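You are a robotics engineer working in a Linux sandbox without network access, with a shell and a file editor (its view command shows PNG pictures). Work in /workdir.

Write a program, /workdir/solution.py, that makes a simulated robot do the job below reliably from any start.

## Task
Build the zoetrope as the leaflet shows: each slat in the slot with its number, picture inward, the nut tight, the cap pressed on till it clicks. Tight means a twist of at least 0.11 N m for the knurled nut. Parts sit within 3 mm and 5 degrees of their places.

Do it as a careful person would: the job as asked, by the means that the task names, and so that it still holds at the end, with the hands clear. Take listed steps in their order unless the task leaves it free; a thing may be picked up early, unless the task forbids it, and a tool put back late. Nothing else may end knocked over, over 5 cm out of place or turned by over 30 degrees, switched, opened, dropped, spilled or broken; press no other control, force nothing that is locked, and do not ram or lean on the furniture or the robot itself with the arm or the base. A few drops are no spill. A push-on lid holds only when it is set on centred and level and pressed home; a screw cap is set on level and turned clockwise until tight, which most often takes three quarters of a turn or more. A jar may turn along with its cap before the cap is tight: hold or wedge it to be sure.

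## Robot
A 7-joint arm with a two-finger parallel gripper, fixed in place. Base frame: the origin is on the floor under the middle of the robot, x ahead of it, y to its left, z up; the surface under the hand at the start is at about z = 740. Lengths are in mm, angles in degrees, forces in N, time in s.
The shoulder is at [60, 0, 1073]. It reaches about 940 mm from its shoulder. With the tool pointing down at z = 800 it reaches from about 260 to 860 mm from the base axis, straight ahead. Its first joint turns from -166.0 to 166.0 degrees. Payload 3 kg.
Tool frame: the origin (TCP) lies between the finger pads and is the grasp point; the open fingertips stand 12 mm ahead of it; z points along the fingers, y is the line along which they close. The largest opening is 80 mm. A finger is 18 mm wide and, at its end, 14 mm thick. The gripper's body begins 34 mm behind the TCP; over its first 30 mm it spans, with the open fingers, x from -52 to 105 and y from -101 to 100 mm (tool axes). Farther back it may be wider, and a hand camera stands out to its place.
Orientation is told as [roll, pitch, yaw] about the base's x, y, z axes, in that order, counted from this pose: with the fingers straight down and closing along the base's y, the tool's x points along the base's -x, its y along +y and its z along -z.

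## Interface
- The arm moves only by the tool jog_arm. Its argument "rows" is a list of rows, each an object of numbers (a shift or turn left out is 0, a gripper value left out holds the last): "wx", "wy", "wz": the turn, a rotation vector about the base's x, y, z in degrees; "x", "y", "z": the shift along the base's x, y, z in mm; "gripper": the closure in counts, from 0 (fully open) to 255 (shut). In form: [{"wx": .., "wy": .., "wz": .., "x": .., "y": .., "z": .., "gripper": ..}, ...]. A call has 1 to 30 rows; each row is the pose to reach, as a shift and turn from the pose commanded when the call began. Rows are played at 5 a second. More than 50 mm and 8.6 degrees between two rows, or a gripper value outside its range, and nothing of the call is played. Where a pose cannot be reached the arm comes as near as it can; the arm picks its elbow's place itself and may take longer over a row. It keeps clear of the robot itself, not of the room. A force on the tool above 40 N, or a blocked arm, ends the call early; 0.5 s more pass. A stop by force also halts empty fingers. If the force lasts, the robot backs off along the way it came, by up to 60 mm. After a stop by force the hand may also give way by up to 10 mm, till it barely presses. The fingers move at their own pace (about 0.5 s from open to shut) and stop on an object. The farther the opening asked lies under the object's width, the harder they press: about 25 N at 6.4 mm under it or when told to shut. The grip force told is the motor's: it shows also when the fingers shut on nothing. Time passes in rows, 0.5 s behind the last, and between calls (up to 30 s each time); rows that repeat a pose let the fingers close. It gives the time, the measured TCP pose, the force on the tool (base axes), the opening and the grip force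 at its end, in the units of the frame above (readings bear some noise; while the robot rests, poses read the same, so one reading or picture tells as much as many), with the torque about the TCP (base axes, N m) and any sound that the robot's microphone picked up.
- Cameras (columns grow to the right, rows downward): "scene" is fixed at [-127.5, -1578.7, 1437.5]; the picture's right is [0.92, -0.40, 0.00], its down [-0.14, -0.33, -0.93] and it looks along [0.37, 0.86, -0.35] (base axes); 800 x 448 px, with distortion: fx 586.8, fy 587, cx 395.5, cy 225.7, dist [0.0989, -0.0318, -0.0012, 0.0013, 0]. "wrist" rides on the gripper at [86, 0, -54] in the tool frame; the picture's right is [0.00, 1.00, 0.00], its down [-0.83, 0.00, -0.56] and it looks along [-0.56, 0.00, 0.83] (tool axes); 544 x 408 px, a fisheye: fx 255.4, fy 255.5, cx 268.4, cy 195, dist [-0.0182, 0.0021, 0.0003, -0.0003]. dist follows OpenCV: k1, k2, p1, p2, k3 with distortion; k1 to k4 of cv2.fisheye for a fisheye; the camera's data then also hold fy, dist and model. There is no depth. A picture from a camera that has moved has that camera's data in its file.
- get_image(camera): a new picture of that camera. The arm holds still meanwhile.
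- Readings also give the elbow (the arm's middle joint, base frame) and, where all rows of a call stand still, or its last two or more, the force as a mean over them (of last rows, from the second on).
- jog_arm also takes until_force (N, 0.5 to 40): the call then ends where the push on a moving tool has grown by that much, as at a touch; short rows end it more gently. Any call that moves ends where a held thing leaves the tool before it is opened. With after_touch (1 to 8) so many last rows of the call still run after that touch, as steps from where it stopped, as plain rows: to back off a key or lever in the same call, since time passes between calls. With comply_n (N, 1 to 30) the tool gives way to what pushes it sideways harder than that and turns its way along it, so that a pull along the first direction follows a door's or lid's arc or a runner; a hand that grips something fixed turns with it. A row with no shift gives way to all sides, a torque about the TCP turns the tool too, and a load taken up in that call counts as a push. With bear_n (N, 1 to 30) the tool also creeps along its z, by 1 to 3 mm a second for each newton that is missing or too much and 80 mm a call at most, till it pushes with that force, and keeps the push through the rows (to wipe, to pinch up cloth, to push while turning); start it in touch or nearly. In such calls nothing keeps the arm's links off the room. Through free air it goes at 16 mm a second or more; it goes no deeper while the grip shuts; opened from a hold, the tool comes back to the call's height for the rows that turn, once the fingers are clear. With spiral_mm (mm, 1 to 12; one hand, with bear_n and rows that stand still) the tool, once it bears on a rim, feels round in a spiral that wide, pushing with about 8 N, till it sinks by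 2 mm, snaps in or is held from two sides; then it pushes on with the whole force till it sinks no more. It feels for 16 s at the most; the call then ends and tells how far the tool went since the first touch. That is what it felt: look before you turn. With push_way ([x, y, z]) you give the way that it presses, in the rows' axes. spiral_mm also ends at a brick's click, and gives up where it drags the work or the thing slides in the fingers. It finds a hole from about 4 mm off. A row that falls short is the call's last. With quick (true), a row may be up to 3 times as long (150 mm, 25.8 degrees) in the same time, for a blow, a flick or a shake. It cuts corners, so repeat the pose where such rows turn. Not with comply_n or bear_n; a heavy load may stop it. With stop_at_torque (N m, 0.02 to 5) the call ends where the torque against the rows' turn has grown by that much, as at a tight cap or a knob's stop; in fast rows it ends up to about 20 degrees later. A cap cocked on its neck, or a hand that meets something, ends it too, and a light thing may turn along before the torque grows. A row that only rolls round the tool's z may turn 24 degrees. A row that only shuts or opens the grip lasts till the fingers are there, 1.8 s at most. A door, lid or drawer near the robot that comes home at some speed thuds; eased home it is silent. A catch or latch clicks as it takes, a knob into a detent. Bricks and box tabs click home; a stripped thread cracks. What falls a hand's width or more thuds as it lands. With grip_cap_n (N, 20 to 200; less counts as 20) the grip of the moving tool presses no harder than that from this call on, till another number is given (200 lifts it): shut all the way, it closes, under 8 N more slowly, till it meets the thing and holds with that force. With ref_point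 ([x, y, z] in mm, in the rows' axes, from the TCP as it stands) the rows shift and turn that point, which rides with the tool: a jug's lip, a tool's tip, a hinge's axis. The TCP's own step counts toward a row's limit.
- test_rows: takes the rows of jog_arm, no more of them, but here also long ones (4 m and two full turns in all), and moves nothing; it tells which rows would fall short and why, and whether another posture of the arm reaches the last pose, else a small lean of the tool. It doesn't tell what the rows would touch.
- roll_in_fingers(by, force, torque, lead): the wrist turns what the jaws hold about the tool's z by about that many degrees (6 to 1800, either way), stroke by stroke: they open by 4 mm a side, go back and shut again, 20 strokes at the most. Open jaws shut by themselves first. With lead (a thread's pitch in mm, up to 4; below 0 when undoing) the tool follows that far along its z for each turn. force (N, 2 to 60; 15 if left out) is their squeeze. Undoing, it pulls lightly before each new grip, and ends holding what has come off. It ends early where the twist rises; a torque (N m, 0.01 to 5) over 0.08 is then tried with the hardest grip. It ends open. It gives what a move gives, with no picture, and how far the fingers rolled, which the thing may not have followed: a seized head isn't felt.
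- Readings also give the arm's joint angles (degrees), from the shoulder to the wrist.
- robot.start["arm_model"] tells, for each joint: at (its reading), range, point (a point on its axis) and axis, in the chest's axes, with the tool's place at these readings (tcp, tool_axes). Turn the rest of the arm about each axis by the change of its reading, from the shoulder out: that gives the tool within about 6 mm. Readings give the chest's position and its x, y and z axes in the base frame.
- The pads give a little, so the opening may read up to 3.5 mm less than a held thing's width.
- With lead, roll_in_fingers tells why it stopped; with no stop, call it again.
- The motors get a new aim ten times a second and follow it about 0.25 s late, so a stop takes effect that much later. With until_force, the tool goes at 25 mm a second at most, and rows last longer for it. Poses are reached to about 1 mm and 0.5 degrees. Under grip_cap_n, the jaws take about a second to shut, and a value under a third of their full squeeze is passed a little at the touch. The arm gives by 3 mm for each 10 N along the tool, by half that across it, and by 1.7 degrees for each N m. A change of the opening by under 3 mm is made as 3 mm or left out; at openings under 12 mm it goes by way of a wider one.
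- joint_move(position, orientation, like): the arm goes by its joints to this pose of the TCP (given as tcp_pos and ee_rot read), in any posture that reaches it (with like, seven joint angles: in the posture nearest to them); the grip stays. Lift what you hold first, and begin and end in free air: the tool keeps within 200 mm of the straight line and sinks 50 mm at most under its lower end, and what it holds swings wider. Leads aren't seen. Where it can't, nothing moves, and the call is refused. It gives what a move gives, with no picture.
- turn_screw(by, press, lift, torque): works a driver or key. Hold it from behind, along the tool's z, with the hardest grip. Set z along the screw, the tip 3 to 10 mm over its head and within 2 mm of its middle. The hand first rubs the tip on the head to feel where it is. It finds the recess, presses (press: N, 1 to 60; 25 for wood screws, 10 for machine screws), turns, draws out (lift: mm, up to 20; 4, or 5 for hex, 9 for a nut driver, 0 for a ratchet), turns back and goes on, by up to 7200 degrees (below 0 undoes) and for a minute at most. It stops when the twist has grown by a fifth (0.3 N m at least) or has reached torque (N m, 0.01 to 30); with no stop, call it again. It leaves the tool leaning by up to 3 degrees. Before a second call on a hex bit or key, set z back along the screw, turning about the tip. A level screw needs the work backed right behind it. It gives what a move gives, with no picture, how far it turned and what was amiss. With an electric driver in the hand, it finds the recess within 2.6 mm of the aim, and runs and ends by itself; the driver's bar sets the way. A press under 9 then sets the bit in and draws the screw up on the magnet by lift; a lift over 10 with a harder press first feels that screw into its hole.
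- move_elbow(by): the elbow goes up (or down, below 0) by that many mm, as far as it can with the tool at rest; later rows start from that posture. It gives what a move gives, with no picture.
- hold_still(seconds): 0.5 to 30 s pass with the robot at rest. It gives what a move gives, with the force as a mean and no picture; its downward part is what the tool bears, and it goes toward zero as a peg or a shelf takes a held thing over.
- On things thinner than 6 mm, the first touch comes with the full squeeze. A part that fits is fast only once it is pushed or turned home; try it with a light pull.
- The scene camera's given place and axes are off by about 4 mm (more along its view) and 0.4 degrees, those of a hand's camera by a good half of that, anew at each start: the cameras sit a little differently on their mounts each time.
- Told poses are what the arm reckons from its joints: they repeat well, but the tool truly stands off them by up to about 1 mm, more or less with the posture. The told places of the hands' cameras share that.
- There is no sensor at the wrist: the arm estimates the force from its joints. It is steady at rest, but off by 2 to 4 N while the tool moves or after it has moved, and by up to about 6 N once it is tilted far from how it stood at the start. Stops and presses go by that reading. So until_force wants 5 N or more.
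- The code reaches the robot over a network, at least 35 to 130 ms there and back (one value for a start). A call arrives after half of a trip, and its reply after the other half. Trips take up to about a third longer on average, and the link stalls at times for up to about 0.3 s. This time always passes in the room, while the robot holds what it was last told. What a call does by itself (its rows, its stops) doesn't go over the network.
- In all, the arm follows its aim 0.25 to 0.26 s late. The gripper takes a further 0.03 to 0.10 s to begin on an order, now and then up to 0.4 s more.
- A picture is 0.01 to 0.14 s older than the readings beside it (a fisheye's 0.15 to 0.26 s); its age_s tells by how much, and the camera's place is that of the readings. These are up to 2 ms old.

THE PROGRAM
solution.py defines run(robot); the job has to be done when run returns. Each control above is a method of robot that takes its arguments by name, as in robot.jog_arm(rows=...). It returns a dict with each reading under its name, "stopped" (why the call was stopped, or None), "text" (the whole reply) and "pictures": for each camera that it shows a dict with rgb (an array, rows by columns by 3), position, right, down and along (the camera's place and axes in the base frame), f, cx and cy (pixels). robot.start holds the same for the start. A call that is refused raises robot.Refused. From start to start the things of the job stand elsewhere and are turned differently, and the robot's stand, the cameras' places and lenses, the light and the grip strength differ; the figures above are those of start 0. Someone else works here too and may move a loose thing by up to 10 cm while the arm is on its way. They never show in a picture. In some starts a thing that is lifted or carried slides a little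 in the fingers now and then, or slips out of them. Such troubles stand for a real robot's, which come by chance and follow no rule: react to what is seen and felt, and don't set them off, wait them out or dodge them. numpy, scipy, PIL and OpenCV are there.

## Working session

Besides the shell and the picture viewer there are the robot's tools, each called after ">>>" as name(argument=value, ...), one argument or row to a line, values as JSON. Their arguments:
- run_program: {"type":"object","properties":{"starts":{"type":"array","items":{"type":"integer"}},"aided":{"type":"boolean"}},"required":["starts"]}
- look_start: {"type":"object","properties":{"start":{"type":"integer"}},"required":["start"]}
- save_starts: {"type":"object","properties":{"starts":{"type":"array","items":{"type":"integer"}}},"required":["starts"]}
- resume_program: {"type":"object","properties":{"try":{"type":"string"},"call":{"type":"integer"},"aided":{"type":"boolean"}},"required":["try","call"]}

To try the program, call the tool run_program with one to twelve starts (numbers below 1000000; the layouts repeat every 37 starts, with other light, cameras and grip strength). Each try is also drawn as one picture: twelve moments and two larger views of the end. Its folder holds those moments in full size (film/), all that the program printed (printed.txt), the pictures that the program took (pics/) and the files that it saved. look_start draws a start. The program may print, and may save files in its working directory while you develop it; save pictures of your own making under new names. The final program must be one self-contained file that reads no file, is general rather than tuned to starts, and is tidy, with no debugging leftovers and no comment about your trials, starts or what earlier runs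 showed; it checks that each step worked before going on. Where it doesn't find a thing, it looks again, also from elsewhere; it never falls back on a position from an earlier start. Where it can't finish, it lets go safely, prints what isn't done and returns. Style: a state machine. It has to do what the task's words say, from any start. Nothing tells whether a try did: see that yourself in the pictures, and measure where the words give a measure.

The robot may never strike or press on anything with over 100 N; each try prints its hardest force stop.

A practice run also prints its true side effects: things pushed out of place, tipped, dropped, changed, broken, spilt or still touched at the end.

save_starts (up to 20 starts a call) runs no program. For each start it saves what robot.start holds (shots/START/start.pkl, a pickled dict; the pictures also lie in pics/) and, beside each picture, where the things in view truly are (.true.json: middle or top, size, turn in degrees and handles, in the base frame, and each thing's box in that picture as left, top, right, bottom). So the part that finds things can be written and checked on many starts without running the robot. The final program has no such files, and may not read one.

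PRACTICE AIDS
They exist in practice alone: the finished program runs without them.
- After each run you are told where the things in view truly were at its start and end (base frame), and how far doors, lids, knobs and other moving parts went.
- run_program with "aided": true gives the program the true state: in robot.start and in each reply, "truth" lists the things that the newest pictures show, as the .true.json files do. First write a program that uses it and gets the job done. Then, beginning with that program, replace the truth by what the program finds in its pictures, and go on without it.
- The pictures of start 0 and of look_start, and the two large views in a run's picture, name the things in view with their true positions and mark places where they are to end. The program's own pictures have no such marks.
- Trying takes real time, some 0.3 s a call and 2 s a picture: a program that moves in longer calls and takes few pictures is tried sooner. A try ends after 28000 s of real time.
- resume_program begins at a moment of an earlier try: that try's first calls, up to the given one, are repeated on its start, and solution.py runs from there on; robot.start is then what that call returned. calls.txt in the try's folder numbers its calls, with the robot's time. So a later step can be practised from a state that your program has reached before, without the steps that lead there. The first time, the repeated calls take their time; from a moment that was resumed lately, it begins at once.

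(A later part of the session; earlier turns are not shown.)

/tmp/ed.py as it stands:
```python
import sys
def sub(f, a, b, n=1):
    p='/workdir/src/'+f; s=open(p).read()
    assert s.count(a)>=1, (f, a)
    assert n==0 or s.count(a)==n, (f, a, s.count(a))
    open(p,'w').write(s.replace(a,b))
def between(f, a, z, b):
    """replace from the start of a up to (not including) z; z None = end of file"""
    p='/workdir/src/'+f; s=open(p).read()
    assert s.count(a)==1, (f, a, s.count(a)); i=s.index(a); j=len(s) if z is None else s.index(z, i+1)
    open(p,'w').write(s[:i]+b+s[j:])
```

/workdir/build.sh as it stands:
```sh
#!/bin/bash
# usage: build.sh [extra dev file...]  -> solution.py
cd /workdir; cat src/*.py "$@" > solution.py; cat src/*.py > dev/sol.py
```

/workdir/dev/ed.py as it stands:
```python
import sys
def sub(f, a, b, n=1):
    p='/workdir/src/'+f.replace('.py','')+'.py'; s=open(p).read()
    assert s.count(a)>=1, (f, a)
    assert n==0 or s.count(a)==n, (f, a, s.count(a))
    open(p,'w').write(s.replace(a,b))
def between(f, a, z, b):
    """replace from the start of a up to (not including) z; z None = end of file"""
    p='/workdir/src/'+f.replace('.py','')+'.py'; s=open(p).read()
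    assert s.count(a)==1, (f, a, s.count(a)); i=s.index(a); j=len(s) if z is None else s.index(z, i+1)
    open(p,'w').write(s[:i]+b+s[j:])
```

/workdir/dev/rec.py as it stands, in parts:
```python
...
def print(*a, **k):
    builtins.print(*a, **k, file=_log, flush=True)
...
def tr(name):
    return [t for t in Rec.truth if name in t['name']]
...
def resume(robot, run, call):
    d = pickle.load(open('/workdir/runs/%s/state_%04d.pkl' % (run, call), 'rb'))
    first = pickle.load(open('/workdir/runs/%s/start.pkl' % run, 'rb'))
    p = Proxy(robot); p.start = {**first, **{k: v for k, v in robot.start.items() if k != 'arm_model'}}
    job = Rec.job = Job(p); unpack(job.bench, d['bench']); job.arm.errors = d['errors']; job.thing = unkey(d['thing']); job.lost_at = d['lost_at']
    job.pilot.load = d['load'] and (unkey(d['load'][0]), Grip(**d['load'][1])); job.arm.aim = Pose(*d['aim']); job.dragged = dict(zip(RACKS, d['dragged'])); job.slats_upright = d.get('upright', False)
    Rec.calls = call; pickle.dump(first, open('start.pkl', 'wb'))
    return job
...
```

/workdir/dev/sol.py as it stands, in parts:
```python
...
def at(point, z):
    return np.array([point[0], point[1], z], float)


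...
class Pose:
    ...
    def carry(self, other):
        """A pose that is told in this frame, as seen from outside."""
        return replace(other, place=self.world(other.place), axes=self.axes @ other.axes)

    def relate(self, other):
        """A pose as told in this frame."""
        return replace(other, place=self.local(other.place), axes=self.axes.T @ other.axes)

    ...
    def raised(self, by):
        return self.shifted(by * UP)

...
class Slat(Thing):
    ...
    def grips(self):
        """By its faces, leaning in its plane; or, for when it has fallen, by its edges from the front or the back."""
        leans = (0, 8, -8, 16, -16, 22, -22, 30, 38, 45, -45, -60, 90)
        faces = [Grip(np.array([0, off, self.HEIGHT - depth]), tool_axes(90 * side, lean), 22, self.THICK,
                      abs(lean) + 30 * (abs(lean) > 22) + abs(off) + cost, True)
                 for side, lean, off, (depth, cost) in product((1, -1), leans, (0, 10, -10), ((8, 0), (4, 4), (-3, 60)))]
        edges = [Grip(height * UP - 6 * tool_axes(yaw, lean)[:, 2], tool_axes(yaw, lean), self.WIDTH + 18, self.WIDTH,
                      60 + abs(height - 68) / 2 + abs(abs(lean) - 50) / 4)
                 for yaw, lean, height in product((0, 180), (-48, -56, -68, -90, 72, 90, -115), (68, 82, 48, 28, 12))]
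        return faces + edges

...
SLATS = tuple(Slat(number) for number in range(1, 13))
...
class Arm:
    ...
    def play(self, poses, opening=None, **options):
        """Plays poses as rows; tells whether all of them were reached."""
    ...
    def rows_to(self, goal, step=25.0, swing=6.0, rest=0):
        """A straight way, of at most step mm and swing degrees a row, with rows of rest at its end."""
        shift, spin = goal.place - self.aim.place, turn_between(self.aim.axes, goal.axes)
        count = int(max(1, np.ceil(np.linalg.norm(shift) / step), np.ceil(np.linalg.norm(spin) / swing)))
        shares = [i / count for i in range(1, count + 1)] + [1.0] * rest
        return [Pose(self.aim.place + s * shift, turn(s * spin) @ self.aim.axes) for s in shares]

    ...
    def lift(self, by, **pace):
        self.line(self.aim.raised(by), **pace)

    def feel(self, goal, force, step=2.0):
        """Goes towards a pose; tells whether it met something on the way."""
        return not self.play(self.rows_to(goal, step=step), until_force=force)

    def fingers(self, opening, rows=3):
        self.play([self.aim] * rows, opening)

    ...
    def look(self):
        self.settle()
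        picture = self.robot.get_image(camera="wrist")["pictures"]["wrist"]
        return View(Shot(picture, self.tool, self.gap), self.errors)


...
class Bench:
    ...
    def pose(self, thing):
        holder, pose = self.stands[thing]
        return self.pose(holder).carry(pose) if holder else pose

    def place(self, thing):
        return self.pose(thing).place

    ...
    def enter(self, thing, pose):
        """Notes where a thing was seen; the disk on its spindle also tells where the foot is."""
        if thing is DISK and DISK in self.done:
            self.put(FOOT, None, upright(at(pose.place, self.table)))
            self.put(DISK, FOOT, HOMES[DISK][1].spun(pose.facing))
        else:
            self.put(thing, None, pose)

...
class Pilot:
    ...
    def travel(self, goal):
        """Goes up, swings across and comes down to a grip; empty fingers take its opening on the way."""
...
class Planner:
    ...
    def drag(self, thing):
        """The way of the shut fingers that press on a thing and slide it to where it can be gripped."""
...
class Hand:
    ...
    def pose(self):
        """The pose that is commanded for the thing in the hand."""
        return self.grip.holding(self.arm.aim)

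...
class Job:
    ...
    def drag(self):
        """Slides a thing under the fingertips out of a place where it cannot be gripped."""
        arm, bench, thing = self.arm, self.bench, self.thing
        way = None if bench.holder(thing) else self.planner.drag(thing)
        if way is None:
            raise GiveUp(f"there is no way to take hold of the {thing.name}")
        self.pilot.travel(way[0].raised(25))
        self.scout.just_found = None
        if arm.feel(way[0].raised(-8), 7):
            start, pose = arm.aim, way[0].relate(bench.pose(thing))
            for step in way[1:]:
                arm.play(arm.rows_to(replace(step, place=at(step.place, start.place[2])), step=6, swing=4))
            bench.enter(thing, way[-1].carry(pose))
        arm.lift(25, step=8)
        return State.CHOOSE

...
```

>>> resume_program(
  try="042_start2",
  call=703,
  aided=true,
)

```text
start 2: the program ran to its end; ended at 1479 s after 164 calls; force stops 0; side effects: none; picture: runs/050_start2/film.png
truly, at the start (base frame, mm): iron foot middle [480.0, 50.0, 809.0], turned -90.0 degrees; wooden column middle [392.0, 553.0, 758.0], turned -172.0 degrees; thrust bearing middle [352.0, 435.0, 745.0], turned 73.0 degrees; slotted drum disk middle [417.0, 283.0, 757.0], turned 180.0 degrees; nylon collar middle [401.0, -423.0, 744.0], turned 161.0 degrees; picture slat middle [544.0, -190.0, 794.0], turned -91.0 degrees; picture slat middle [587.0, 397.0, 794.0], turned -93.0 degrees; picture slat middle [542.0, -294.0, 794.0], turned -91.0 degrees; picture slat middle [581.0, 293.0, 794.0], turned -93.0 degrees; picture slat middle [576.0, 189.0, 794.0], turned -93.0 degrees; picture slat middle [540.0, -398.0, 794.0], turned -91.0 degrees;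 picture slat middle [590.0, 449.0, 794.0], turned -93.0 degrees; picture slat middle [543.0, -242.0, 794.0], turned -91.0 degrees; picture slat middle [579.0, 241.0, 794.0], turned -93.0 degrees; picture slat middle [541.0, -346.0, 794.0], turned -91.0 degrees; picture slat middle [584.0, 345.0, 794.0], turned -93.0 degrees
truly, at the end (base frame, mm): iron foot middle [480.0, 50.0, 809.0], turned -91.0 degrees; slotted drum disk middle [480.0, 50.0, 825.0], turned 179.0 degrees; nylon collar middle [480.0, 50.0, 846.0], turned 159.0 degrees; picture slat middle [479.0, -41.0, 862.0], turned 179.0 degrees; picture slat middle [434.0, -28.0, 862.0], turned 149.0 degrees; picture slat middle [401.0, 6.0, 862.0], turned 119.0 degrees; picture slat middle [389.0, 51.0, 862.0], turned 89.0 degrees; picture slat middle [405.0, 95.0, 862.0], turned 59.0 degrees; picture slat middle [437.0, 127.0, 862.0], turned 29.0 degrees; picture slat middle [481.0, 138.0, 862.0], turned -1.0 degrees; picture slat middle [527.0, 128.0, 862.0], turned -31.0 degrees; picture slat middle [557.0, 93.0, 862.0], turned -61.0 degrees; picture slat middle [540.0, -346.0, 794.0], turned -91.0 degrees; picture slat middle [583.0, 345.0, 794.0], turned -93.0 degrees; picture slat middle [544.0, -138.0, 794.0], turned -91.0 degrees; rim hoop middle [366.0, -157.0, 747.0], turned -76.0 degrees
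solution.py:2438: UserWarning: Gimbal lock detected. Setting third angle to zero since it is not possible to uniquely determine all angles.
  self.pilot.travel(high and self.pilot.aloft(over) or over)
```

```bash
cd /workdir; for d in runs/050*; do echo == $d; head -70 $d/log.txt | cut -c1-220; done
```

```text
== runs/050_start2
FETCH slat 9 t=1176 p=0 c=703
DRAG slat 9 t=1176 p=0 c=703
FETCH slat 9 t=1196 p=0 c=711
  TROUBLE the slat 9 is not where it was
SEARCH slat 9 t=1196 p=0 c=711
   hunt p4 0.86 0.86 0.34 0.32 0.29 0.00 -0.01 [503. 239. 741.] tilt 90 true tilt 90 err [ 0. -0. -1.]
   hunt p8 0.94 0.94 0.93 0.93 [503. 239. 741.] tilt 90 true tilt 90 err [ 0. -0. -1.]
   confirm 0.94 [503. 239. 741.] tilt 90 true tilt 90 err [ 0. -0. -1.]
   FOUND slat 9 None [503. 239. 742.] tilt 90 true tilt 90 err [ 0. -0. -0.]
   slow SEARCH 14
FETCH slat 9 t=1242 p=8 c=738
DRAG slat 9 t=1242 p=8 c=738
FETCH slat 9 t=1266 p=8 c=746
  TROUBLE the slat 9 is not where it was
SEARCH slat 9 t=1266 p=8 c=746
   hunt p12 0.85 0.85 0.38 0.36 0.33 -0.03 -0.03 [501. 238. 741.] tilt 90 true tilt 90 err [ 1. -1. -1.]
   hunt p16 0.92 0.92 0.92 0.92 [501. 239. 741.] tilt 91 true tilt 90 err [ 1. -0. -1.]
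   confirm 0.92 [501. 239. 741.] tilt 91 true tilt 90 err [ 1. -0. -1.]
   FOUND slat 9 None [501. 239. 742.] tilt 90 true tilt 90 err [ 1. -0. -0.]
   slow SEARCH 11
FETCH slat 9 t=1311 p=16 c=773
DRAG slat 9 t=1311 p=16 c=773
FETCH slat 9 t=1334 p=16 c=781
  TROUBLE the slat 9 is not where it was
SEARCH slat 9 t=1334 p=16 c=781
   hunt p20 0.89 0.89 0.36 0.31 0.30 -0.01 -0.02 [496. 242. 741.] tilt 90 true tilt 90 err [-0. -1. -1.]
   hunt p24 0.96 0.96 0.96 0.95 [496. 243. 741.] tilt 91 true tilt 90 err [-0. -0. -1.]
   confirm 0.96 [496. 243. 741.] tilt 91 true tilt 90 err [-0. -0. -1.]
   FOUND slat 9 None [496. 243. 742.] tilt 90 true tilt 90 err [-0. -0. -0.]
   slow SEARCH 10
FETCH slat 9 t=1378 p=24 c=808
   grip slat 9 tilt 0 cost 101 w 41 False
SEAT_SLAT slat 9 t=1404 p=25 c=820
   leans [ 3.5  3.5  3.7  3.8  0.  -0.5 -0.5  3.8] p 29
FETCH slat 9 t=1442 p=29 c=841
SEAT_SLAT slat 9 t=1459 p=30 c=854
END calls 867 done 15
```

```bash
cd /workdir; cat > dev/y10.py <<'E'


def run(robot):
    job = resume(robot, '042_start2', 703); arm, bench = job.arm, job.bench
    thing = job.thing = SLATS[8]; job.bench.done.remove(thing); job.bench.away.discard(thing)
    def where():
        arm.look(); builtins.print('   slat', [(t['centre'], t['yaw']) for t in tr('slat') if t.get('tilt', 0) > 5])
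    way = job.planner.drag(thing)
    builtins.print([w.place.round().tolist() for w in way], [round(w.facing) for w in way], 180 - way[0].tilt)
    for mode in ('plain', 'bear'):
        job.pilot.travel(way[0].raised(25))
        builtins.print(mode, arm.feel(way[0].raised(-8), 7), arm.tool.place, arm.reply['wrist_force'])
        start = arm.aim
        for step in way[1:]:
            rows = arm.rows_to(replace(step, place=at(step.place, arm.aim.place[2])), step=6, swing=4)
            if mode == 'plain': arm.play(rows)
            else: arm.play(rows, bear_n=8, push_way=[0, 0, -1]); arm.aim = arm.tool
            builtins.print(arm.tool.place, arm.reply['wrist_force'], arm.reply['stopped'])
        arm.lift(40, step=8); where()
E
./build.sh dev/rec.py dev/y10.py
```

```text
(no output)
```

>>> resume_program(
  try="042_start2",
  call=703,
  aided=true,
)

```text
start 2: the program ran to its end; ended at 1211 s after 20 calls; force stops 0; side effects: none; picture: runs/051_start2/film.png
truly, at the start (base frame, mm): iron foot middle [480.0, 50.0, 809.0], turned -90.0 degrees; wooden column middle [392.0, 553.0, 758.0], turned -172.0 degrees; thrust bearing middle [352.0, 435.0, 745.0], turned 73.0 degrees; slotted drum disk middle [417.0, 283.0, 757.0], turned 180.0 degrees; nylon collar middle [401.0, -423.0, 744.0], turned 161.0 degrees; picture slat middle [544.0, -190.0, 794.0], turned -91.0 degrees; picture slat middle [587.0, 397.0, 794.0], turned -93.0 degrees; picture slat middle [542.0, -294.0, 794.0], turned -91.0 degrees; picture slat middle [581.0, 293.0, 794.0], turned -93.0 degrees; picture slat middle [576.0, 189.0, 794.0], turned -93.0 degrees; picture slat middle [540.0, -398.0, 794.0], turned -91.0 degrees; picture slat middle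 [590.0, 449.0, 794.0], turned -93.0 degrees; picture slat middle [543.0, -242.0, 794.0], turned -91.0 degrees; picture slat middle [579.0, 241.0, 794.0], turned -93.0 degrees; picture slat middle [541.0, -346.0, 794.0], turned -91.0 degrees; picture slat middle [584.0, 345.0, 794.0], turned -93.0 degrees
truly, at the end (base frame, mm): iron foot middle [480.0, 50.0, 809.0], turned -91.0 degrees; picture slat middle [404.0, 95.0, 862.0], turned 59.0 degrees; picture slat middle [475.0, 239.0, 742.0], turned -163.0 degrees; picture slat middle [584.0, 345.0, 794.0], turned -93.0 degrees; rim hoop middle [366.0, -157.0, 747.0], turned -76.0 degrees; slat holder middle [582.0, 319.0, 749.0], turned -93.0 degrees; zoetrope leaflet middle [779.0, 132.0, 873.0], turned -102.0 degrees
[[506.0, 239.0, 756.0], [498.0, 239.0, 756.0], [489.0, 239.0, 756.0], [481.0, 239.0, 756.0]] [105, 105, 105, 105] 0.0
plain True [506.6 239.2 757.4] [0.7, 0.7, 2.2]
[497.7 238.7 757.4] [1.3, 0.2, -1.6] None
[489.2 239.3 757.6] [0.1, 2.0, -0.1] None
[480.8 238.6 757.4] [0.4, -1.4, -1.6] None
   slat [([500.0, 239.0, 742.0], -163.0)]
bear True [506.6 239.4 757.3] [0.0, 0.1, 0.5]
[499.6 239.7 757.2] [4.7, -0.6, 7.3] None
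[489.2 238.4 757.1] [3.5, -0.3, 6.5] None
[480.8 238.9 757.3] [5.6, -1.2, 7.6] None
   slat [([475.0, 239.0, 742.0], -163.0)]
```

```bash
cd /workdir/dev; python3 - <<'E'
from ed import *
sub('90_job', '''            start, pose = arm.aim, way[0].relate(bench.pose(thing))
            for step in way[1:]:
                arm.play(arm.rows_to(replace(step, place=at(step.place, start.place[2])), step=6, swing=4))
            bench.enter(thing, way[-1].carry(pose))
''', '''            for step in way[1:]:
                arm.wipe(step, 8)
            bench.enter(thing, way[-1].carry(way[0].relate(bench.pose(thing))))
''')
sub('30_arm', '''    def fingers(self, opening, rows=3):''', '''    def wipe(self, goal, force):
        """Slides over to a pose while bearing down on what the fingers touch."""
        rows = self.rows_to(replace(goal, place=at(goal.place, self.aim.place[2])), step=6, swing=4)
        self.play(rows, bear_n=force, push_way=[0, 0, -1])
        self.aim = self.tool

    def fingers(self, opening, rows=3):''')
sub('15_kit', '45, -45, -60, 90)', '45, -45, -60, 89)')
sub('15_kit', '(-48, -56, -68, -90, 72, 90, -115)', '(-48, -56, -68, -89, 72, 89, -115)')
E
cd ..; ./build.sh; cat dev/t9.py; cd dev; time python3 t9.py 2>&1 | cut -c1-200
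```

```text
from off import *
for s in map(int, sys.argv[1:]) if len(sys.argv)>1 else range(37):
    vs, t = surv(s); t0 = time.time()
    job = Job(FakeRobot(s)); b = job.bench; b.table = t
    d = np.array(true(s,'disk')[0]['centre']); b.enter(DISK, upright(at(d, t))); b.wood = wood_tone(vs, b.pose(DISK)); b.enter(FOOT, upright(at(true(s,'foot')[0]['centre'], t)))
    ok = job.scout.find_disk(vs, d, 30)
    try: job.scout.chart(vs)
    except Setback as e: print(s, e, len(vs)); continue
    pickle.dump(pack(b), open('/workdir/data/%d/bench2.pkl' % s, 'wb'))
    err = {p.name: round(min([apart(b.place(p), x['centre']) for x in true(s, p.name)], default=-1), 1) if b.knows(p) else None for p in STACK}
    sl = max(min(apart(b.place(q), x['centre']) for q in SLATS) for x in true(s, 'slat'))
    print(s, ok, list(err.values()), 'slats %.1f' % sl, [q.number for q in b.slats_in(RACKS[0])], len(b.free_spots), '%.1f' % (time.time() - t0), flush=True)
0 True [0.8, 1.0, 1.0, 0.7, -1, -1] slats 1.1 [1, 3, 6, 8, 10, 12] 925 15.0
1 True [1.1, 1.8, 1.0, 1.3, -1, -1] slats 2.8 [1, 3, 6, 8, 10, 12] 969 13.3
2 True [1.4, 0.7, 0.5, 0.7, 0.5, -1] slats 2.0 [1, 3, 6, 8, 10, 12] 899 14.4
3 True [0.6, 0.7, 0.8, 0.9, -1, -1] slats 1.0 [2, 4, 5, 7, 9, 11] 961 12.5
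4 the leaflet or a rack does not show 10
5 True [1.1, 2.5, 1.0, 0.7, -1, -1] slats 2.6 [1, 3, 6, 8, 10, 12] 942 12.2
6 True [7.3, 6.8, 4.9, 6.6, -1, -1] slats 10.7 [1, 3, 6, 8, 10, 12] 868 9.8
7 True [12.1, 6.0, 7.6, 6.1, -1, -1] slats 12.0 [1, 3, 6, 8, 10, 12] 973 10.2
8 True [2.0, 4.6, 1.7, 2.9, 1.3, -1] slats 4.7 [1, 3, 6, 8, 10, 12] 991 11.4
9 the leaflet or a rack does not show 11
10 True [1.1, 1.9, 0.7, 0.4, -1, -1] slats 1.9 [2, 4, 5, 7, 9, 11] 956 11.9
11 True [1.4, 0.9, 1.2, 1.1, -1, -1] slats 1.8 [1, 3, 6, 8, 10, 12] 960 11.2
12 True [0.4, 1.3, 1.3, 2.0, -1, -1] slats 2.6 [2, 4, 5, 7, 9, 11] 887 13.2
13 True [3.3, 1.6, 1.1, 1.8, 1.5, 0.9] slats 3.5 [2, 4, 5, 7, 9, 11] 982 13.1
14 True [1.6, 1.6, 0.4, 1.1, -1, 0.7] slats 2.1 [1, 3, 6, 8, 10, 12] 948 13.7
15 True [2.5, 2.6, 1.3, 2.4, -1, -1] slats 2.9 [1, 3, 6, 8, 10, 12] 921 14.5
16 True [1.3, 0.9, 1.3, 2.7, -1, -1] slats 2.3 [2, 4, 5, 7, 9, 11] 1060 13.9
17 True [1.0, 0.6, 0.3, 0.9, 0.4, 1.5] slats 1.2 [1, 3, 6, 8, 10, 12] 986 12.2
18 True [2.7, 2.0, 1.2, 1.5, -1, -1] slats 2.6 [1, 3, 6, 8, 10, 12] 973 11.8
19 True [1.3, 2.2, 1.3, 1.9, -1, -1] slats 3.0 [2, 4, 5, 7, 9, 11] 907 10.7
20 True [2.1, 0.8, 1.2, 0.3, -1, -1] slats 2.4 [1, 3, 6, 8, 10, 12] 795 8.0
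21 the leaflet or a rack does not show 11
22 True [1.6, 2.8, 2.4, 2.9, -1, -1] slats 3.8 [2, 4, 5, 7, 9, 11] 946 9.1
23 True [0.6, 0.3, 0.7, 1.8, -1, -1] slats 1.6 [1, 3, 6, 8, 10, 12] 945 8.6
24 False [7.8, 2.2, 0.0, 3.1, -1, -1] slats 5.2 [2, 4, 5, 7, 9, 11] 875 11.6
25 the leaflet or a rack does not show 10
26 True [2.4, 2.5, 1.4, 1.8, -1, -1] slats 3.7 [1, 3, 6, 8, 10, 12] 957 11.4
27 True [1.4, 1.5, 1.2, 1.1, -1, -1] slats 1.6 [2, 4, 5, 7, 9, 11] 899 11.4
28 True [0.3, 0.8, 0.6, 1.4, -1, -1] slats 1.4 [2, 4, 5, 7, 9, 11] 930 14.2
29 True [5.4, 0.9, 1.6, 3.0, -1, -1] slats 4.9 [2, 4, 5, 7, 9, 11] 1005 15.4
30 True [1.7, 2.8, 0.9, 2.3, -1, -1] slats 3.1 [1, 3, 6, 8, 10, 12] 926 13.9
31 True [1.0, 0.7, 0.9, 1.4, -1, -1] slats 2.0 [2, 4, 5, 7, 9, 11] 1001 12.4
32 True [2.3, 1.5, 1.3, 1.9, -1, -1] slats 4.6 [1, 3, 6, 8, 10, 12] 922 11.8
33 True [0.4, 1.2, 0.5, 0.4, -1, -1] slats 1.7 [1, 3, 6, 8, 10, 12] 854 10.9
34 True [2.5, 1.7, 1.7, 1.6, -1, -1] slats 2.9 [1, 3, 6, 8, 10, 12] 928 12.8
35 False [3.8, 1.9, 0.0, 1.6, -1, -1] slats 4.6 [2, 4, 5, 7, 9, 11] 981 12.4
36 the leaflet or a rack does not show 11
real	7m4.274s
user	7m2.297s
sys	0m8.762s
```

```bash
cd /workdir; ./build.sh dev/rec.py; rm -rf src_052; cp -r src src_052
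```

```text
(no output)
```

>>> run_program(
  starts=[112,113,114,115,116,117,118,119,120,121,122,123],
  aided=true,
)

```text
start 112: the program ran to its end; ended at 1117 s after 658 calls; force stops 0; side effects: none; picture: runs/052_start112/film.png
truly, at the start (base frame, mm): iron foot middle [521.0, 531.0, 809.0], turned -23.0 degrees; wooden column middle [111.0, 690.0, 758.0], turned -171.0 degrees; slotted drum disk middle [250.0, 571.0, 757.0], turned -46.0 degrees; nylon collar middle [572.0, 408.0, 744.0], turned -16.0 degrees; picture slat middle [690.0, 385.0, 794.0], turned -46.0 degrees; picture slat middle [271.0, 800.0, 794.0], turned -36.0 degrees; picture slat middle [763.0, 311.0, 794.0], turned -46.0 degrees; picture slat middle [355.0, 739.0, 794.0], turned -36.0 degrees; picture slat middle [439.0, 677.0, 794.0], turned -36.0 degrees; picture slat middle [835.0, 236.0, 794.0], turned -46.0 degrees; picture slat middle [230.0, 831.0, 794.0], turned -36.0 degrees; picture slat middle [726.0, 348.0, 794.0], turned -46.0 degrees; picture slat middle [397.0, 708.0, 794.0], turned -36.0 degrees; picture slat middle [799.0, 273.0, 794.0], turned -46.0 degrees; picture slat middle [313.0, 770.0, 794.0], turned -36.0 degrees; picture slat middle [654.0, 423.0, 794.0], turned -46.0 degrees
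truly, at the end (base frame, mm): iron foot middle [521.0, 531.0, 809.0], turned -31.0 degrees; slotted drum disk middle [521.0, 531.0, 825.0], turned -54.0 degrees; nylon collar middle [521.0, 531.0, 846.0], turned -174.0 degrees; picture slat middle [592.0, 584.0, 862.0], turned -54.0 degrees; picture slat middle [609.0, 541.0, 862.0], turned -84.0 degrees; picture slat middle [602.0, 496.0, 862.0], turned -114.0 degrees; picture slat middle [531.0, 444.0, 862.0], turned -174.0 degrees; picture slat middle [486.0, 451.0, 862.0], turned 156.0 degrees; picture slat middle [450.0, 480.0, 862.0], turned 126.0 degrees; picture slat middle [434.0, 522.0, 862.0], turned 97.0 degrees; picture slat middle [441.0, 567.0, 862.0], turned 66.0 degrees; picture slat middle [470.0, 603.0, 862.0], turned 36.0 degrees; picture slat middle [512.0, 619.0, 862.0], turned 6.0 degrees; picture slat middle [557.0, 612.0, 862.0], turned -24.0 degrees; rim hoop middle [522.0, 531.0, 907.0], turned -128.0 degrees; knurled nut middle [521.0, 531.0, 859.0], turned -61.0 degrees

start 113: the program ran to its end; ended at 383 s after 227 calls; force stops 0; side effects: none; picture: runs/052_start113/film.png
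truly, at the start (base frame, mm): iron foot middle [480.0, 50.0, 809.0], turned -90.0 degrees; wooden column middle [392.0, 553.0, 758.0], turned -172.0 degrees; slotted drum disk middle [417.0, 283.0, 757.0], turned 180.0 degrees; nylon collar middle [401.0, -423.0, 744.0], turned 161.0 degrees; picture slat middle [544.0, -190.0, 794.0], turned -91.0 degrees; picture slat middle [587.0, 397.0, 794.0], turned -93.0 degrees; picture slat middle [542.0, -294.0, 794.0], turned -91.0 degrees; picture slat middle [582.0, 293.0, 794.0], turned -93.0 degrees; picture slat middle [576.0, 189.0, 794.0], turned -93.0 degrees; picture slat middle [540.0, -398.0, 794.0], turned -91.0 degrees; picture slat middle [590.0, 449.0, 794.0], turned -93.0 degrees; picture slat middle [543.0, -242.0, 794.0], turned -91.0 degrees; picture slat middle [579.0, 241.0, 794.0], turned -93.0 degrees; picture slat middle [541.0, -346.0, 794.0], turned -91.0 degrees; picture slat middle [584.0, 345.0, 794.0], turned -93.0 degrees; picture slat middle [544.0, -138.0, 794.0], turned -91.0 degrees
truly, at the end (base frame, mm): iron foot middle [480.0, 50.0, 809.0], turned -90.0 degrees; wooden column middle [437.0, 498.0, 758.0], turned -172.0 degrees; thrust bearing middle [352.0, 435.0, 745.0], turned 73.0 degrees; slotted drum disk middle [417.0, 283.0, 757.0], turned 180.0 degrees; picture slat middle [587.0, 397.0, 794.0], turned -93.0 degrees; picture slat middle [542.0, -294.0, 794.0], turned -91.0 degrees; picture slat middle [582.0, 293.0, 794.0], turned -93.0 degrees; picture slat middle [576.0, 189.0, 794.0], turned -93.0 degrees; picture slat middle [540.0, -398.0, 794.0], turned -91.0 degrees; picture slat middle [590.0, 449.0, 794.0], turned -93.0 degrees; picture slat middle [579.0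, 241.0, 794.0], turned -93.0 degrees; picture slat middle [541.0, -346.0, 794.0], turned -91.0 degrees; picture slat middle [584.0, 345.0, 794.0], turned -93.0 degrees; rim hoop middle [366.0, -157.0, 747.0], turned -76.0 degrees

start 114: the program ran to its end; ended at 1205 s after 740 calls; force stops 0; side effects: none; picture: runs/052_start114/film.png
truly, at the start (base frame, mm): iron foot middle [353.0, 325.0, 809.0], turned -40.0 degrees; wooden column middle [194.0, 778.0, 758.0], turned -88.0 degrees; thrust bearing middle [364.0, 786.0, 745.0], turned -52.0 degrees; slotted drum disk middle [193.0, 495.0, 757.0], turned -57.0 degrees; picture slat middle [648.0, 290.0, 794.0], turned -43.0 degrees; picture slat middle [278.0, 642.0, 794.0], turned -44.0 degrees; picture slat middle [723.0, 219.0, 794.0], turned -43.0 degrees; picture slat middle [352.0, 569.0, 794.0], turned -44.0 degrees; picture slat middle [426.0, 496.0, 794.0], turned -44.0 degrees; picture slat middle [799.0, 147.0, 794.0], turned -43.0 degrees; picture slat middle [241.0, 678.0, 794.0], turned -44.0 degrees; picture slat middle [685.0, 254.0, 794.0], turned -43.0 degrees; picture slat middle [389.0, 533.0, 794.0], turned -44.0 degrees; picture slat middle [761.0, 183.0, 794.0], turned -43.0 degrees; picture slat middle [315.0, 606.0, 794.0], turned -44.0 degrees; picture slat middle [610.0, 326.0, 794.0], turned -43.0 degrees
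truly, at the end (base frame, mm): iron foot middle [353.0, 324.0, 809.0], turned -40.0 degrees; slotted drum disk middle [353.0, 324.0, 825.0], turned -61.0 degrees; nylon collar middle [353.0, 324.0, 846.0], turned 148.0 degrees; picture slat middle [430.0, 366.0, 862.0], turned -61.0 degrees; picture slat middle [441.0, 322.0, 862.0], turned -91.0 degrees; picture slat middle [428.0, 279.0, 862.0], turned -122.0 degrees; picture slat middle [351.0, 237.0, 862.0], turned 179.0 degrees; picture slat middle [307.0, 249.0, 862.0], turned 148.0 degrees; picture slat middle [275.0, 282.0, 862.0], turned 119.0 degrees; picture slat middle [265.0, 327.0, 862.0], turned 89.0 degrees; picture slat middle [278.0, 370.0, 862.0], turned 59.0 degrees; picture slat middle [311.0, 402.0, 862.0], turned 29.0 degrees; picture slat middle [355.0, 412.0, 862.0], turned -1.0 degrees; picture slat middle [399.0, 400.0, 862.0], turned -31.0 degrees; rim hoop middle [353.0, 324.0, 907.0], turned 150.0 degrees; knurled nut middle [353.0, 324.0, 859.0], turned -125.0 degrees

start 115: the program ran to its end; ended at 1169 s after 717 calls; force stops 0; side effects: none; picture: runs/052_start115/film.png
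truly, at the start (base frame, mm): iron foot middle [178.0, 470.0, 809.0], turned -151.0 degrees; wooden column middle [-50.0, 750.0, 758.0], turned -15.0 degrees; slotted drum disk middle [11.0, 612.0, 757.0], turned -45.0 degrees; nylon collar middle [666.0, 318.0, 744.0], turned 159.0 degrees; picture slat middle [393.0, 456.0, 794.0], turned -47.0 degrees; picture slat middle [60.0, 821.0, 794.0], turned -39.0 degrees; picture slat middle [464.0, 380.0, 794.0], turned -47.0 degrees; picture slat middle [141.0, 756.0, 794.0], turned -39.0 degrees; picture slat middle [221.0, 690.0, 794.0], turned -39.0 degrees; picture slat middle [535.0, 304.0, 794.0], turned -47.0 degrees; picture slat middle [19.0, 854.0, 794.0], turned -39.0 degrees; picture slat middle [428.0, 418.0, 794.0], turned -47.0 degrees; picture slat middle [181.0, 723.0, 794.0], turned -39.0 degrees; picture slat middle [499.0, 342.0, 794.0], turned -47.0 degrees; picture slat middle [100.0, 789.0, 794.0], turned -39.0 degrees; picture slat middle [357.0, 494.0, 794.0], turned -47.0 degrees
truly, at the end (base frame, mm): iron foot middle [178.0, 470.0, 809.0], turned -152.0 degrees; slotted drum disk middle [178.0, 470.0, 825.0], turned -46.0 degrees; nylon collar middle [177.0, 470.0, 846.0], turned 142.0 degrees; picture slat middle [241.0, 531.0, 862.0], turned -46.0 degrees; picture slat middle [263.0, 491.0, 862.0], turned -76.0 degrees; picture slat middle [262.0, 445.0, 862.0], turned -106.0 degrees; picture slat middle [238.0, 406.0, 862.0], turned -136.0 degrees; picture slat middle [198.0, 385.0, 862.0], turned -167.0 degrees; picture slat middle [152.0, 386.0, 862.0], turned 163.0 degrees; picture slat middle [114.0, 410.0, 862.0], turned 134.0 degrees; picture slat middle [92.0, 450.0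, 862.0], turned 104.0 degrees; picture slat middle [93.0, 495.0, 862.0], turned 73.0 degrees; picture slat middle [117.0, 534.0, 862.0], turned 44.0 degrees; picture slat middle [157.0, 556.0, 862.0], turned 14.0 degrees; picture slat middle [203.0, 555.0, 862.0], turned -16.0 degrees; rim hoop middle [177.0, 471.0, 907.0], turned -111.0 degrees

start 116: the program ran to its end; ended at 1327 s after 802 calls; force stops 0; side effects: none; picture: runs/052_start116/film.png
truly, at the start (base frame, mm): iron foot middle [357.0, 440.0, 809.0], turned 38.0 degrees; wooden column middle [70.0, 754.0, 758.0], turned -118.0 degrees; thrust bearing middle [256.0, 816.0, 745.0], turned -31.0 degrees; slotted drum disk middle [139.0, 549.0, 757.0], turned -41.0 degrees; picture slat middle [579.0, 376.0, 794.0], turned -44.0 degrees; picture slat middle [187.0, 748.0, 794.0], turned -45.0 degrees; picture slat middle [653.0, 303.0, 794.0], turned -44.0 degrees; picture slat middle [261.0, 674.0, 794.0], turned -45.0 degrees; picture slat middle [334.0, 600.0, 794.0], turned -45.0 degrees; picture slat middle [728.0, 231.0, 794.0], turned -44.0 degrees; picture slat middle [150.0, 785.0, 794.0], turned -45.0 degrees; picture slat middle [616.0, 340.0, 794.0], turned -44.0 degrees; picture slat middle [297.0, 637.0, 794.0], turned -45.0 degrees; picture slat middle [690.0, 267.0, 794.0], turned -44.0 degrees; picture slat middle [224.0, 711.0, 794.0], turned -45.0 degrees; picture slat middle [541.0, 412.0, 794.0], turned -44.0 degrees
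truly, at the end (base frame, mm): iron foot middle [357.0, 440.0, 809.0], turned 29.0 degrees; slotted drum disk middle [357.0, 440.0, 825.0], turned -55.0 degrees; nylon collar middle [357.0, 440.0, 846.0], turned 117.0 degrees; picture slat middle [432.0, 492.0, 862.0], turned -55.0 degrees; picture slat middle [448.0, 448.0, 862.0], turned -85.0 degrees; picture slat middle [439.0, 401.0, 862.0], turned -115.0 degrees; picture slat middle [405.0, 371.0, 862.0], turned -145.0 degrees; picture slat middle [364.0, 349.0, 862.0], turned -175.0 degrees; picture slat middle [318.0, 358.0, 862.0], turned 155.0 degrees; picture slat middle [285.0, 391.0, 862.0], turned 125.0 degrees; picture slat middle [272.0, 434.0, 862.0], turned 95.0 degrees; picture slat middle [277.0, 478.0, 862.0], turned 65.0 degrees; picture slat middle [307.0, 513.0, 862.0], turned 35.0 degrees; picture slat middle [150.0, 783.0, 794.0], turned 134.0 degrees; picture slat middle [542.0, 412.0, 794.0], turned -44.0 degrees; rim hoop middle [458.0, 223.0, 747.0], turned 36.0 degrees

start 117: the program ran to its end; ended at 1522 s after 872 calls; force stops 0; side effects: none; picture: runs/052_start117/film.png
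truly, at the start (base frame, mm): iron foot middle [458.0, 328.0, 809.0], turned -72.0 degrees; wooden column middle [194.0, 668.0, 758.0], turned -25.0 degrees; slotted drum disk middle [255.0, 486.0, 757.0], turned -38.0 degrees; picture slat middle [626.0, 366.0, 794.0], turned -40.0 degrees; picture slat middle [393.0, 648.0, 794.0], turned -55.0 degrees; picture slat middle [706.0, 299.0, 794.0], turned -40.0 degrees; picture slat middle [452.0, 563.0, 794.0], turned -55.0 degrees; picture slat middle [511.0, 477.0, 794.0], turned -55.0 degrees; picture slat middle [785.0, 232.0, 794.0], turned -40.0 degrees; picture slat middle [363.0, 691.0, 794.0], turned -55.0 degrees; picture slat middle [666.0, 333.0, 794.0], turned -40.0 degrees; picture slat middle [481.0, 520.0, 794.0], turned -55.0 degrees; picture slat middle [745.0, 266.0, 794.0], turned -40.0 degrees; picture slat middle [422.0, 606.0, 794.0], turned -55.0 degrees; picture slat middle [586.0, 399.0, 794.0], turned -40.0 degrees; rim hoop middle [606.0, 146.0, 747.0], turned -46.0 degrees
truly, at the end (base frame, mm): iron foot middle [458.0, 328.0, 809.0], turned -73.0 degrees; slotted drum disk middle [458.0, 328.0, 825.0], turned -34.0 degrees; nylon collar middle [458.0, 328.0, 846.0], turned -96.0 degrees; picture slat middle [509.0, 403.0, 862.0], turned -34.0 degrees; picture slat middle [535.0, 366.0, 862.0], turned -64.0 degrees; picture slat middle [548.0, 321.0, 862.0], turned -94.0 degrees; picture slat middle [531.0, 278.0, 862.0], turned -124.0 degrees; picture slat middle [496.0, 249.0, 862.0], turned -154.0 degrees; picture slat middle [451.0, 239.0, 862.0], turned 176.0 degrees; picture slat middle [410.0, 258.0, 862.0], turned 146.0 degrees; picture slat middle [378.0, 290.0,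 862.0], turned 116.0 degrees; picture slat middle [370.0, 335.0, 862.0], turned 86.0 degrees; picture slat middle [383.0, 379.0, 862.0], turned 56.0 degrees; picture slat middle [418.0, 410.0, 862.0], turned 26.0 degrees; picture slat middle [428.0, 369.0, 823.0], turned 123.0 degrees; rim hoop middle [606.0, 146.0, 747.0], turned -46.0 degrees

start 118: the program ran to its end; ended at 1148 s after 682 calls; force stops 0; side effects: none; picture: runs/052_start118/film.png
truly, at the start (base frame, mm): iron foot middle [562.0, 466.0, 809.0], turned -42.0 degrees; wooden column middle [137.0, 790.0, 758.0], turned -93.0 degrees; slotted drum disk middle [211.0, 519.0, 757.0], turned -40.0 degrees; picture slat middle [682.0, 298.0, 794.0], turned -36.0 degrees; picture slat middle [284.0, 686.0, 794.0], turned -42.0 degrees; picture slat middle [766.0, 237.0, 794.0], turned -36.0 degrees; picture slat middle [361.0, 616.0, 794.0], turned -42.0 degrees; picture slat middle [439.0, 547.0, 794.0], turned -42.0 degrees; picture slat middle [851.0, 176.0, 794.0], turned -36.0 degrees; picture slat middle [245.0, 720.0, 794.0], turned -42.0 degrees; picture slat middle [724.0, 268.0, 794.0], turned -36.0 degrees; picture slat middle [400.0, 582.0, 794.0], turned -42.0 degrees; picture slat middle [808.0, 207.0, 794.0], turned -36.0 degrees; picture slat middle [322.0, 651.0, 794.0], turned -42.0 degrees; picture slat middle [640.0, 329.0, 794.0], turned -36.0 degrees; rim hoop middle [539.0, 189.0, 747.0], turned 51.0 degrees
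truly, at the end (base frame, mm): iron foot middle [561.0, 466.0, 809.0], turned -43.0 degrees; slotted drum disk middle [561.0, 465.0, 825.0], turned -46.0 degrees; nylon collar middle [561.0, 465.0, 846.0], turned 119.0 degrees; picture slat middle [624.0, 526.0, 862.0], turned -46.0 degrees; picture slat middle [646.0, 487.0, 862.0], turned -76.0 degrees; picture slat middle [646.0, 442.0, 862.0], turned -106.0 degrees; picture slat middle [583.0, 380.0, 862.0], turned -166.0 degrees; picture slat middle [537.0, 381.0, 862.0], turned 164.0 degrees; picture slat middle [498.0, 404.0, 862.0], turned 134.0 degrees; picture slat middle [476.0, 444.0, 862.0], turned 104.0 degrees; picture slat middle [477.0, 489.0, 862.0], turned 74.0 degrees; picture slat middle [500.0, 528.0, 862.0], turned 44.0 degrees; picture slat middle [540.0, 550.0, 862.0], turned 14.0 degrees; picture slat middle [585.0, 550.0, 862.0], turned -16.0 degrees; rim hoop middle [562.0, 465.0, 907.0], turned -141.0 degrees; knurled nut middle [561.0, 466.0, 859.0], turned 85.0 degrees

start 119: the program ran to its end; ended at 411 s after 239 calls; force stops 0; side effects: none; picture: runs/052_start119/film.png
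truly, at the start (base frame, mm): iron foot middle [376.0, 419.0, 809.0], turned 114.0 degrees; wooden column middle [246.0, 739.0, 758.0], turned 68.0 degrees; slotted drum disk middle [84.0, 493.0, 757.0], turned -45.0 degrees; picture slat middle [580.0, 329.0, 794.0], turned -39.0 degrees; picture slat middle [134.0, 735.0, 794.0], turned -51.0 degrees; picture slat middle [661.0, 264.0, 794.0], turned -39.0 degrees; picture slat middle [199.0, 654.0, 794.0], turned -51.0 degrees; picture slat middle [265.0, 572.0, 794.0], turned -51.0 degrees; picture slat middle [742.0, 199.0, 794.0], turned -39.0 degrees; picture slat middle [102.0, 775.0, 794.0], turned -51.0 degrees; picture slat middle [620.0, 297.0, 794.0], turned -39.0 degrees; picture slat middle [232.0, 613.0, 794.0], turned -51.0 degrees; picture slat middle [702.0, 232.0, 794.0], turned -39.0 degrees; picture slat middle [167.0, 694.0, 794.0], turned -51.0 degrees; picture slat middle [539.0, 362.0, 794.0], turned -39.0 degrees; rim hoop middle [457.0, 180.0, 747.0], turned -47.0 degrees
truly, at the end (base frame, mm): iron foot middle [376.0, 419.0, 809.0], turned 114.0 degrees; wooden column middle [234.0, 774.0, 758.0], turned 35.0 degrees; thrust bearing middle [-59.0, 710.0, 745.0], turned -67.0 degrees; slotted drum disk middle [84.0, 493.0, 757.0], turned -45.0 degrees; picture slat middle [580.0, 329.0, 794.0], turned -39.0 degrees; picture slat middle [134.0, 735.0, 794.0], turned -51.0 degrees; picture slat middle [199.0, 654.0, 794.0], turned -51.0 degrees; picture slat middle [265.0, 572.0, 794.0], turned -51.0 degrees; picture slat middle [102.0, 775.0, 794.0], turned -51.0 degrees; picture slat middle [232.0, 613.0, 794.0], turned -51.0 degrees; picture slat middle [167.0, 694.0, 794.0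], turned -51.0 degrees; picture slat middle [539.0, 362.0, 794.0], turned -39.0 degrees; rim hoop middle [457.0, 180.0, 747.0], turned -47.0 degrees; spindle cap middle [291.0, 231.0, 749.0], turned -148.0 degrees; slat holder middle [183.0, 674.0, 749.0], turned -51.0 degrees

start 120: the program ran to its end; ended at 2402 s after 1470 calls; force stops 1, the hardest at 41 N; side effects: none; picture: runs/052_start120/film.png
truly, at the start (base frame, mm): iron foot middle [436.0, 422.0, 809.0], turned -51.0 degrees; wooden column middle [-6.0, 646.0, 758.0], turned -36.0 degrees; thrust bearing middle [118.0, 690.0, 745.0], turned 112.0 degrees; slotted drum disk middle [227.0, 545.0, 757.0], turned 75.0 degrees; nylon collar middle [711.0, 84.0, 744.0], turned -135.0 degrees; picture slat middle [617.0, 440.0, 794.0], turned -43.0 degrees; picture slat middle [259.0, 799.0, 794.0], turned -45.0 degrees; picture slat middle [693.0, 368.0, 794.0], turned -43.0 degrees; picture slat middle [332.0, 725.0, 794.0], turned -45.0 degrees; picture slat middle [406.0, 652.0, 794.0], turned -45.0 degrees; picture slat middle [768.0, 297.0, 794.0], turned -43.0 degrees; picture slat middle [222.0, 836.0, 794.0], turned -45.0 degrees; picture slat middle [655.0, 404.0, 794.0], turned -43.0 degrees; picture slat middle [369.0, 688.0, 794.0], turned -45.0 degrees; picture slat middle [731.0, 333.0, 794.0], turned -43.0 degrees; picture slat middle [296.0, 762.0, 794.0], turned -45.0 degrees
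truly, at the end (base frame, mm): iron foot middle [436.0, 421.0, 809.0], turned -54.0 degrees; wooden column middle [436.0, 421.0, 780.0], turned 66.0 degrees; slotted drum disk middle [436.0, 422.0, 825.0], turned 87.0 degrees; nylon collar middle [436.0, 422.0, 846.0], turned -153.0 degrees; picture slat middle [348.0, 426.0, 862.0], turned 87.0 degrees; picture slat middle [365.0, 468.0, 862.0], turned 57.0 degrees; picture slat middle [398.0, 497.0, 862.0], turned 27.0 degrees; picture slat middle [440.0, 506.0, 862.0], turned -3.0 degrees; picture slat middle [483.0, 493.0, 862.0], turned -33.0 degrees; picture slat middle [512.0, 460.0, 862.0], turned -63.0 degrees; picture slat middle [521.0, 417.0, 862.0], turned -93.0 degrees; picture slat middle [510.0, 374.0, 862.0], turned -123.0 degrees; picture slat middle [477.0, 343.0, 862.0], turned -153.0 degrees; picture slat middle [431.0, 337.0, 862.0], turned 177.0 degrees; picture slat middle [389.0, 347.0, 862.0], turned 147.0 degrees; picture slat middle [358.0, 381.0, 862.0], turned 117.0 degrees

start 121: the program ran to its end; ended at 1155 s after 711 calls; force stops 0; side effects: none; picture: runs/052_start121/film.png
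truly, at the start (base frame, mm): iron foot middle [295.0, 404.0, 809.0], turned -26.0 degrees; wooden column middle [-37.0, 661.0, 758.0], turned -160.0 degrees; slotted drum disk middle [142.0, 553.0, 757.0], turned -46.0 degrees; nylon collar middle [523.0, 35.0, 744.0], turned -53.0 degrees; picture slat middle [579.0, 346.0, 794.0], turned -37.0 degrees; picture slat middle [191.0, 767.0, 794.0], turned -52.0 degrees; picture slat middle [662.0, 283.0, 794.0], turned -37.0 degrees; picture slat middle [255.0, 685.0, 794.0], turned -52.0 degrees; picture slat middle [319.0, 603.0, 794.0], turned -52.0 degrees; picture slat middle [745.0, 220.0, 794.0], turned -37.0 degrees; picture slat middle [159.0, 808.0, 794.0], turned -52.0 degrees; picture slat middle [621.0, 314.0, 794.0], turned -37.0 degrees; picture slat middle [287.0, 644.0, 794.0], turned -52.0 degrees; picture slat middle [704.0, 252.0, 794.0], turned -37.0 degrees; picture slat middle [223.0, 726.0, 794.0], turned -52.0 degrees; picture slat middle [538.0, 377.0, 794.0], turned -37.0 degrees
truly, at the end (base frame, mm): iron foot middle [294.0, 403.0, 809.0], turned -27.0 degrees; slotted drum disk middle [294.0, 403.0, 825.0], turned -49.0 degrees; nylon collar middle [295.0, 403.0, 846.0], turned -57.0 degrees; picture slat middle [361.0, 461.0, 862.0], turned -49.0 degrees; picture slat middle [381.0, 419.0, 862.0], turned -79.0 degrees; picture slat middle [377.0, 374.0, 862.0], turned -109.0 degrees; picture slat middle [311.0, 317.0, 862.0], turned -169.0 degrees; picture slat middle [265.0, 320.0, 862.0], turned 161.0 degrees; picture slat middle [228.0, 346.0, 862.0], turned 131.0 degrees; picture slat middle [208.0, 387.0, 862.0], turned 101.0 degrees; picture slat middle [211.0, 432.0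, 862.0], turned 71.0 degrees; picture slat middle [237.0, 470.0, 862.0], turned 41.0 degrees; picture slat middle [278.0, 490.0, 862.0], turned 11.0 degrees; picture slat middle [324.0, 486.0, 862.0], turned -19.0 degrees; rim hoop middle [295.0, 402.0, 907.0], turned -11.0 degrees; knurled nut middle [294.0, 403.0, 859.0], turned 95.0 degrees

start 122: the program ran to its end; ended at 1280 s after 762 calls; force stops 0; side effects: none; picture: runs/052_start122/film.png
truly, at the start (base frame, mm): iron foot middle [459.0, 259.0, 809.0], turned -55.0 degrees; wooden column middle [130.0, 492.0, 758.0], turned 174.0 degrees; thrust bearing middle [158.0, 557.0, 745.0], turned 173.0 degrees; slotted drum disk middle [274.0, 399.0, 757.0], turned -152.0 degrees; nylon collar middle [740.0, 38.0, 744.0], turned 159.0 degrees; picture slat middle [643.0, 290.0, 794.0], turned -48.0 degrees; picture slat middle [296.0, 642.0, 794.0], turned -37.0 degrees; picture slat middle [712.0, 212.0, 794.0], turned -48.0 degrees; picture slat middle [379.0, 580.0, 794.0], turned -37.0 degrees; picture slat middle [462.0, 518.0, 794.0], turned -37.0 degrees; picture slat middle [782.0, 135.0, 794.0], turned -48.0 degrees; picture slat middle [254.0, 673.0, 794.0], turned -37.0 degrees; picture slat middle [678.0, 251.0, 794.0], turned -48.0 degrees; picture slat middle [421.0, 549.0, 794.0], turned -37.0 degrees; picture slat middle [747.0, 174.0, 794.0], turned -48.0 degrees; picture slat middle [337.0, 611.0, 794.0], turned -37.0 degrees
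truly, at the end (base frame, mm): iron foot middle [459.0, 259.0, 809.0], turned -55.0 degrees; slotted drum disk middle [459.0, 259.0, 825.0], turned -151.0 degrees; nylon collar middle [459.0, 259.0, 846.0], turned 84.0 degrees; picture slat middle [456.0, 171.0, 862.0], turned 179.0 degrees; picture slat middle [413.0, 184.0, 862.0], turned 148.0 degrees; picture slat middle [381.0, 217.0, 862.0], turned 119.0 degrees; picture slat middle [371.0, 261.0, 862.0], turned 89.0 degrees; picture slat middle [383.0, 305.0, 862.0], turned 59.0 degrees; picture slat middle [417.0, 336.0, 862.0], turned 29.0 degrees; picture slat middle [461.0, 347.0, 862.0], turned -1.0 degrees; picture slat middle [504.0, 333.0, 862.0], turned -31.0 degrees; picture slat middle [536.0, 301.0, 862.0], turned -62.0 degrees; picture slat middle [547.0, 257.0, 862.0], turned -92.0 degrees; picture slat middle [534.0, 214.0, 862.0], turned -122.0 degrees; rim hoop middle [458.0, 258.0, 907.0], turned -170.0 degrees; knurled nut middle [459.0, 259.0, 859.0], turned -103.0 degrees

start 123: the program ran to its end; ended at 1339 s after 820 calls; force stops 0; side effects: none; picture: runs/052_start123/film.png
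truly, at the start (base frame, mm): iron foot middle [375.0, 322.0, 809.0], turned 73.0 degrees; wooden column middle [108.0, 622.0, 758.0], turned 71.0 degrees; thrust bearing middle [178.0, 637.0, 745.0], turned 74.0 degrees; slotted drum disk middle [223.0, 470.0, 757.0], turned -45.0 degrees; nylon collar middle [674.0, 43.0, 744.0], turned 22.0 degrees; picture slat middle [622.0, 344.0, 794.0], turned -46.0 degrees; picture slat middle [326.0, 676.0, 794.0], turned -43.0 degrees; picture slat middle [695.0, 270.0, 794.0], turned -46.0 degrees; picture slat middle [403.0, 605.0, 794.0], turned -43.0 degrees; picture slat middle [479.0, 534.0, 794.0], turned -43.0 degrees; picture slat middle [768.0, 196.0, 794.0], turned -46.0 degrees; picture slat middle [288.0, 712.0, 794.0], turned -43.0 degrees; picture slat middle [658.0, 307.0, 794.0], turned -46.0 degrees; picture slat middle [441.0, 570.0, 794.0], turned -43.0 degrees; picture slat middle [731.0, 233.0, 794.0], turned -46.0 degrees; picture slat middle [365.0, 641.0, 794.0], turned -43.0 degrees
truly, at the end (base frame, mm): iron foot middle [375.0, 322.0, 809.0], turned 71.0 degrees; slotted drum disk middle [375.0, 322.0, 825.0], turned -49.0 degrees; nylon collar middle [375.0, 322.0, 846.0], turned 19.0 degrees; picture slat middle [441.0, 380.0, 862.0], turned -49.0 degrees; picture slat middle [460.0, 339.0, 862.0], turned -79.0 degrees; picture slat middle [391.0, 236.0, 862.0], turned -169.0 degrees; picture slat middle [346.0, 239.0, 862.0], turned 161.0 degrees; picture slat middle [308.0, 264.0, 862.0], turned 131.0 degrees; picture slat middle [288.0, 305.0, 862.0], turned 101.0 degrees; picture slat middle [291.0, 350.0, 862.0], turned 71.0 degrees; picture slat middle [317.0, 389.0, 862.0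], turned 41.0 degrees; picture slat middle [358.0, 408.0, 862.0], turned 11.0 degrees; picture slat middle [403.0, 405.0, 862.0], turned -19.0 degrees; rim hoop middle [374.0, 322.0, 907.0], turned -26.0 degrees; knurled nut middle [375.0, 322.0, 859.0], turned -86.0 degrees; spindle cap middle [375.0, 322.0, 877.0], turned 158.0 degrees
```

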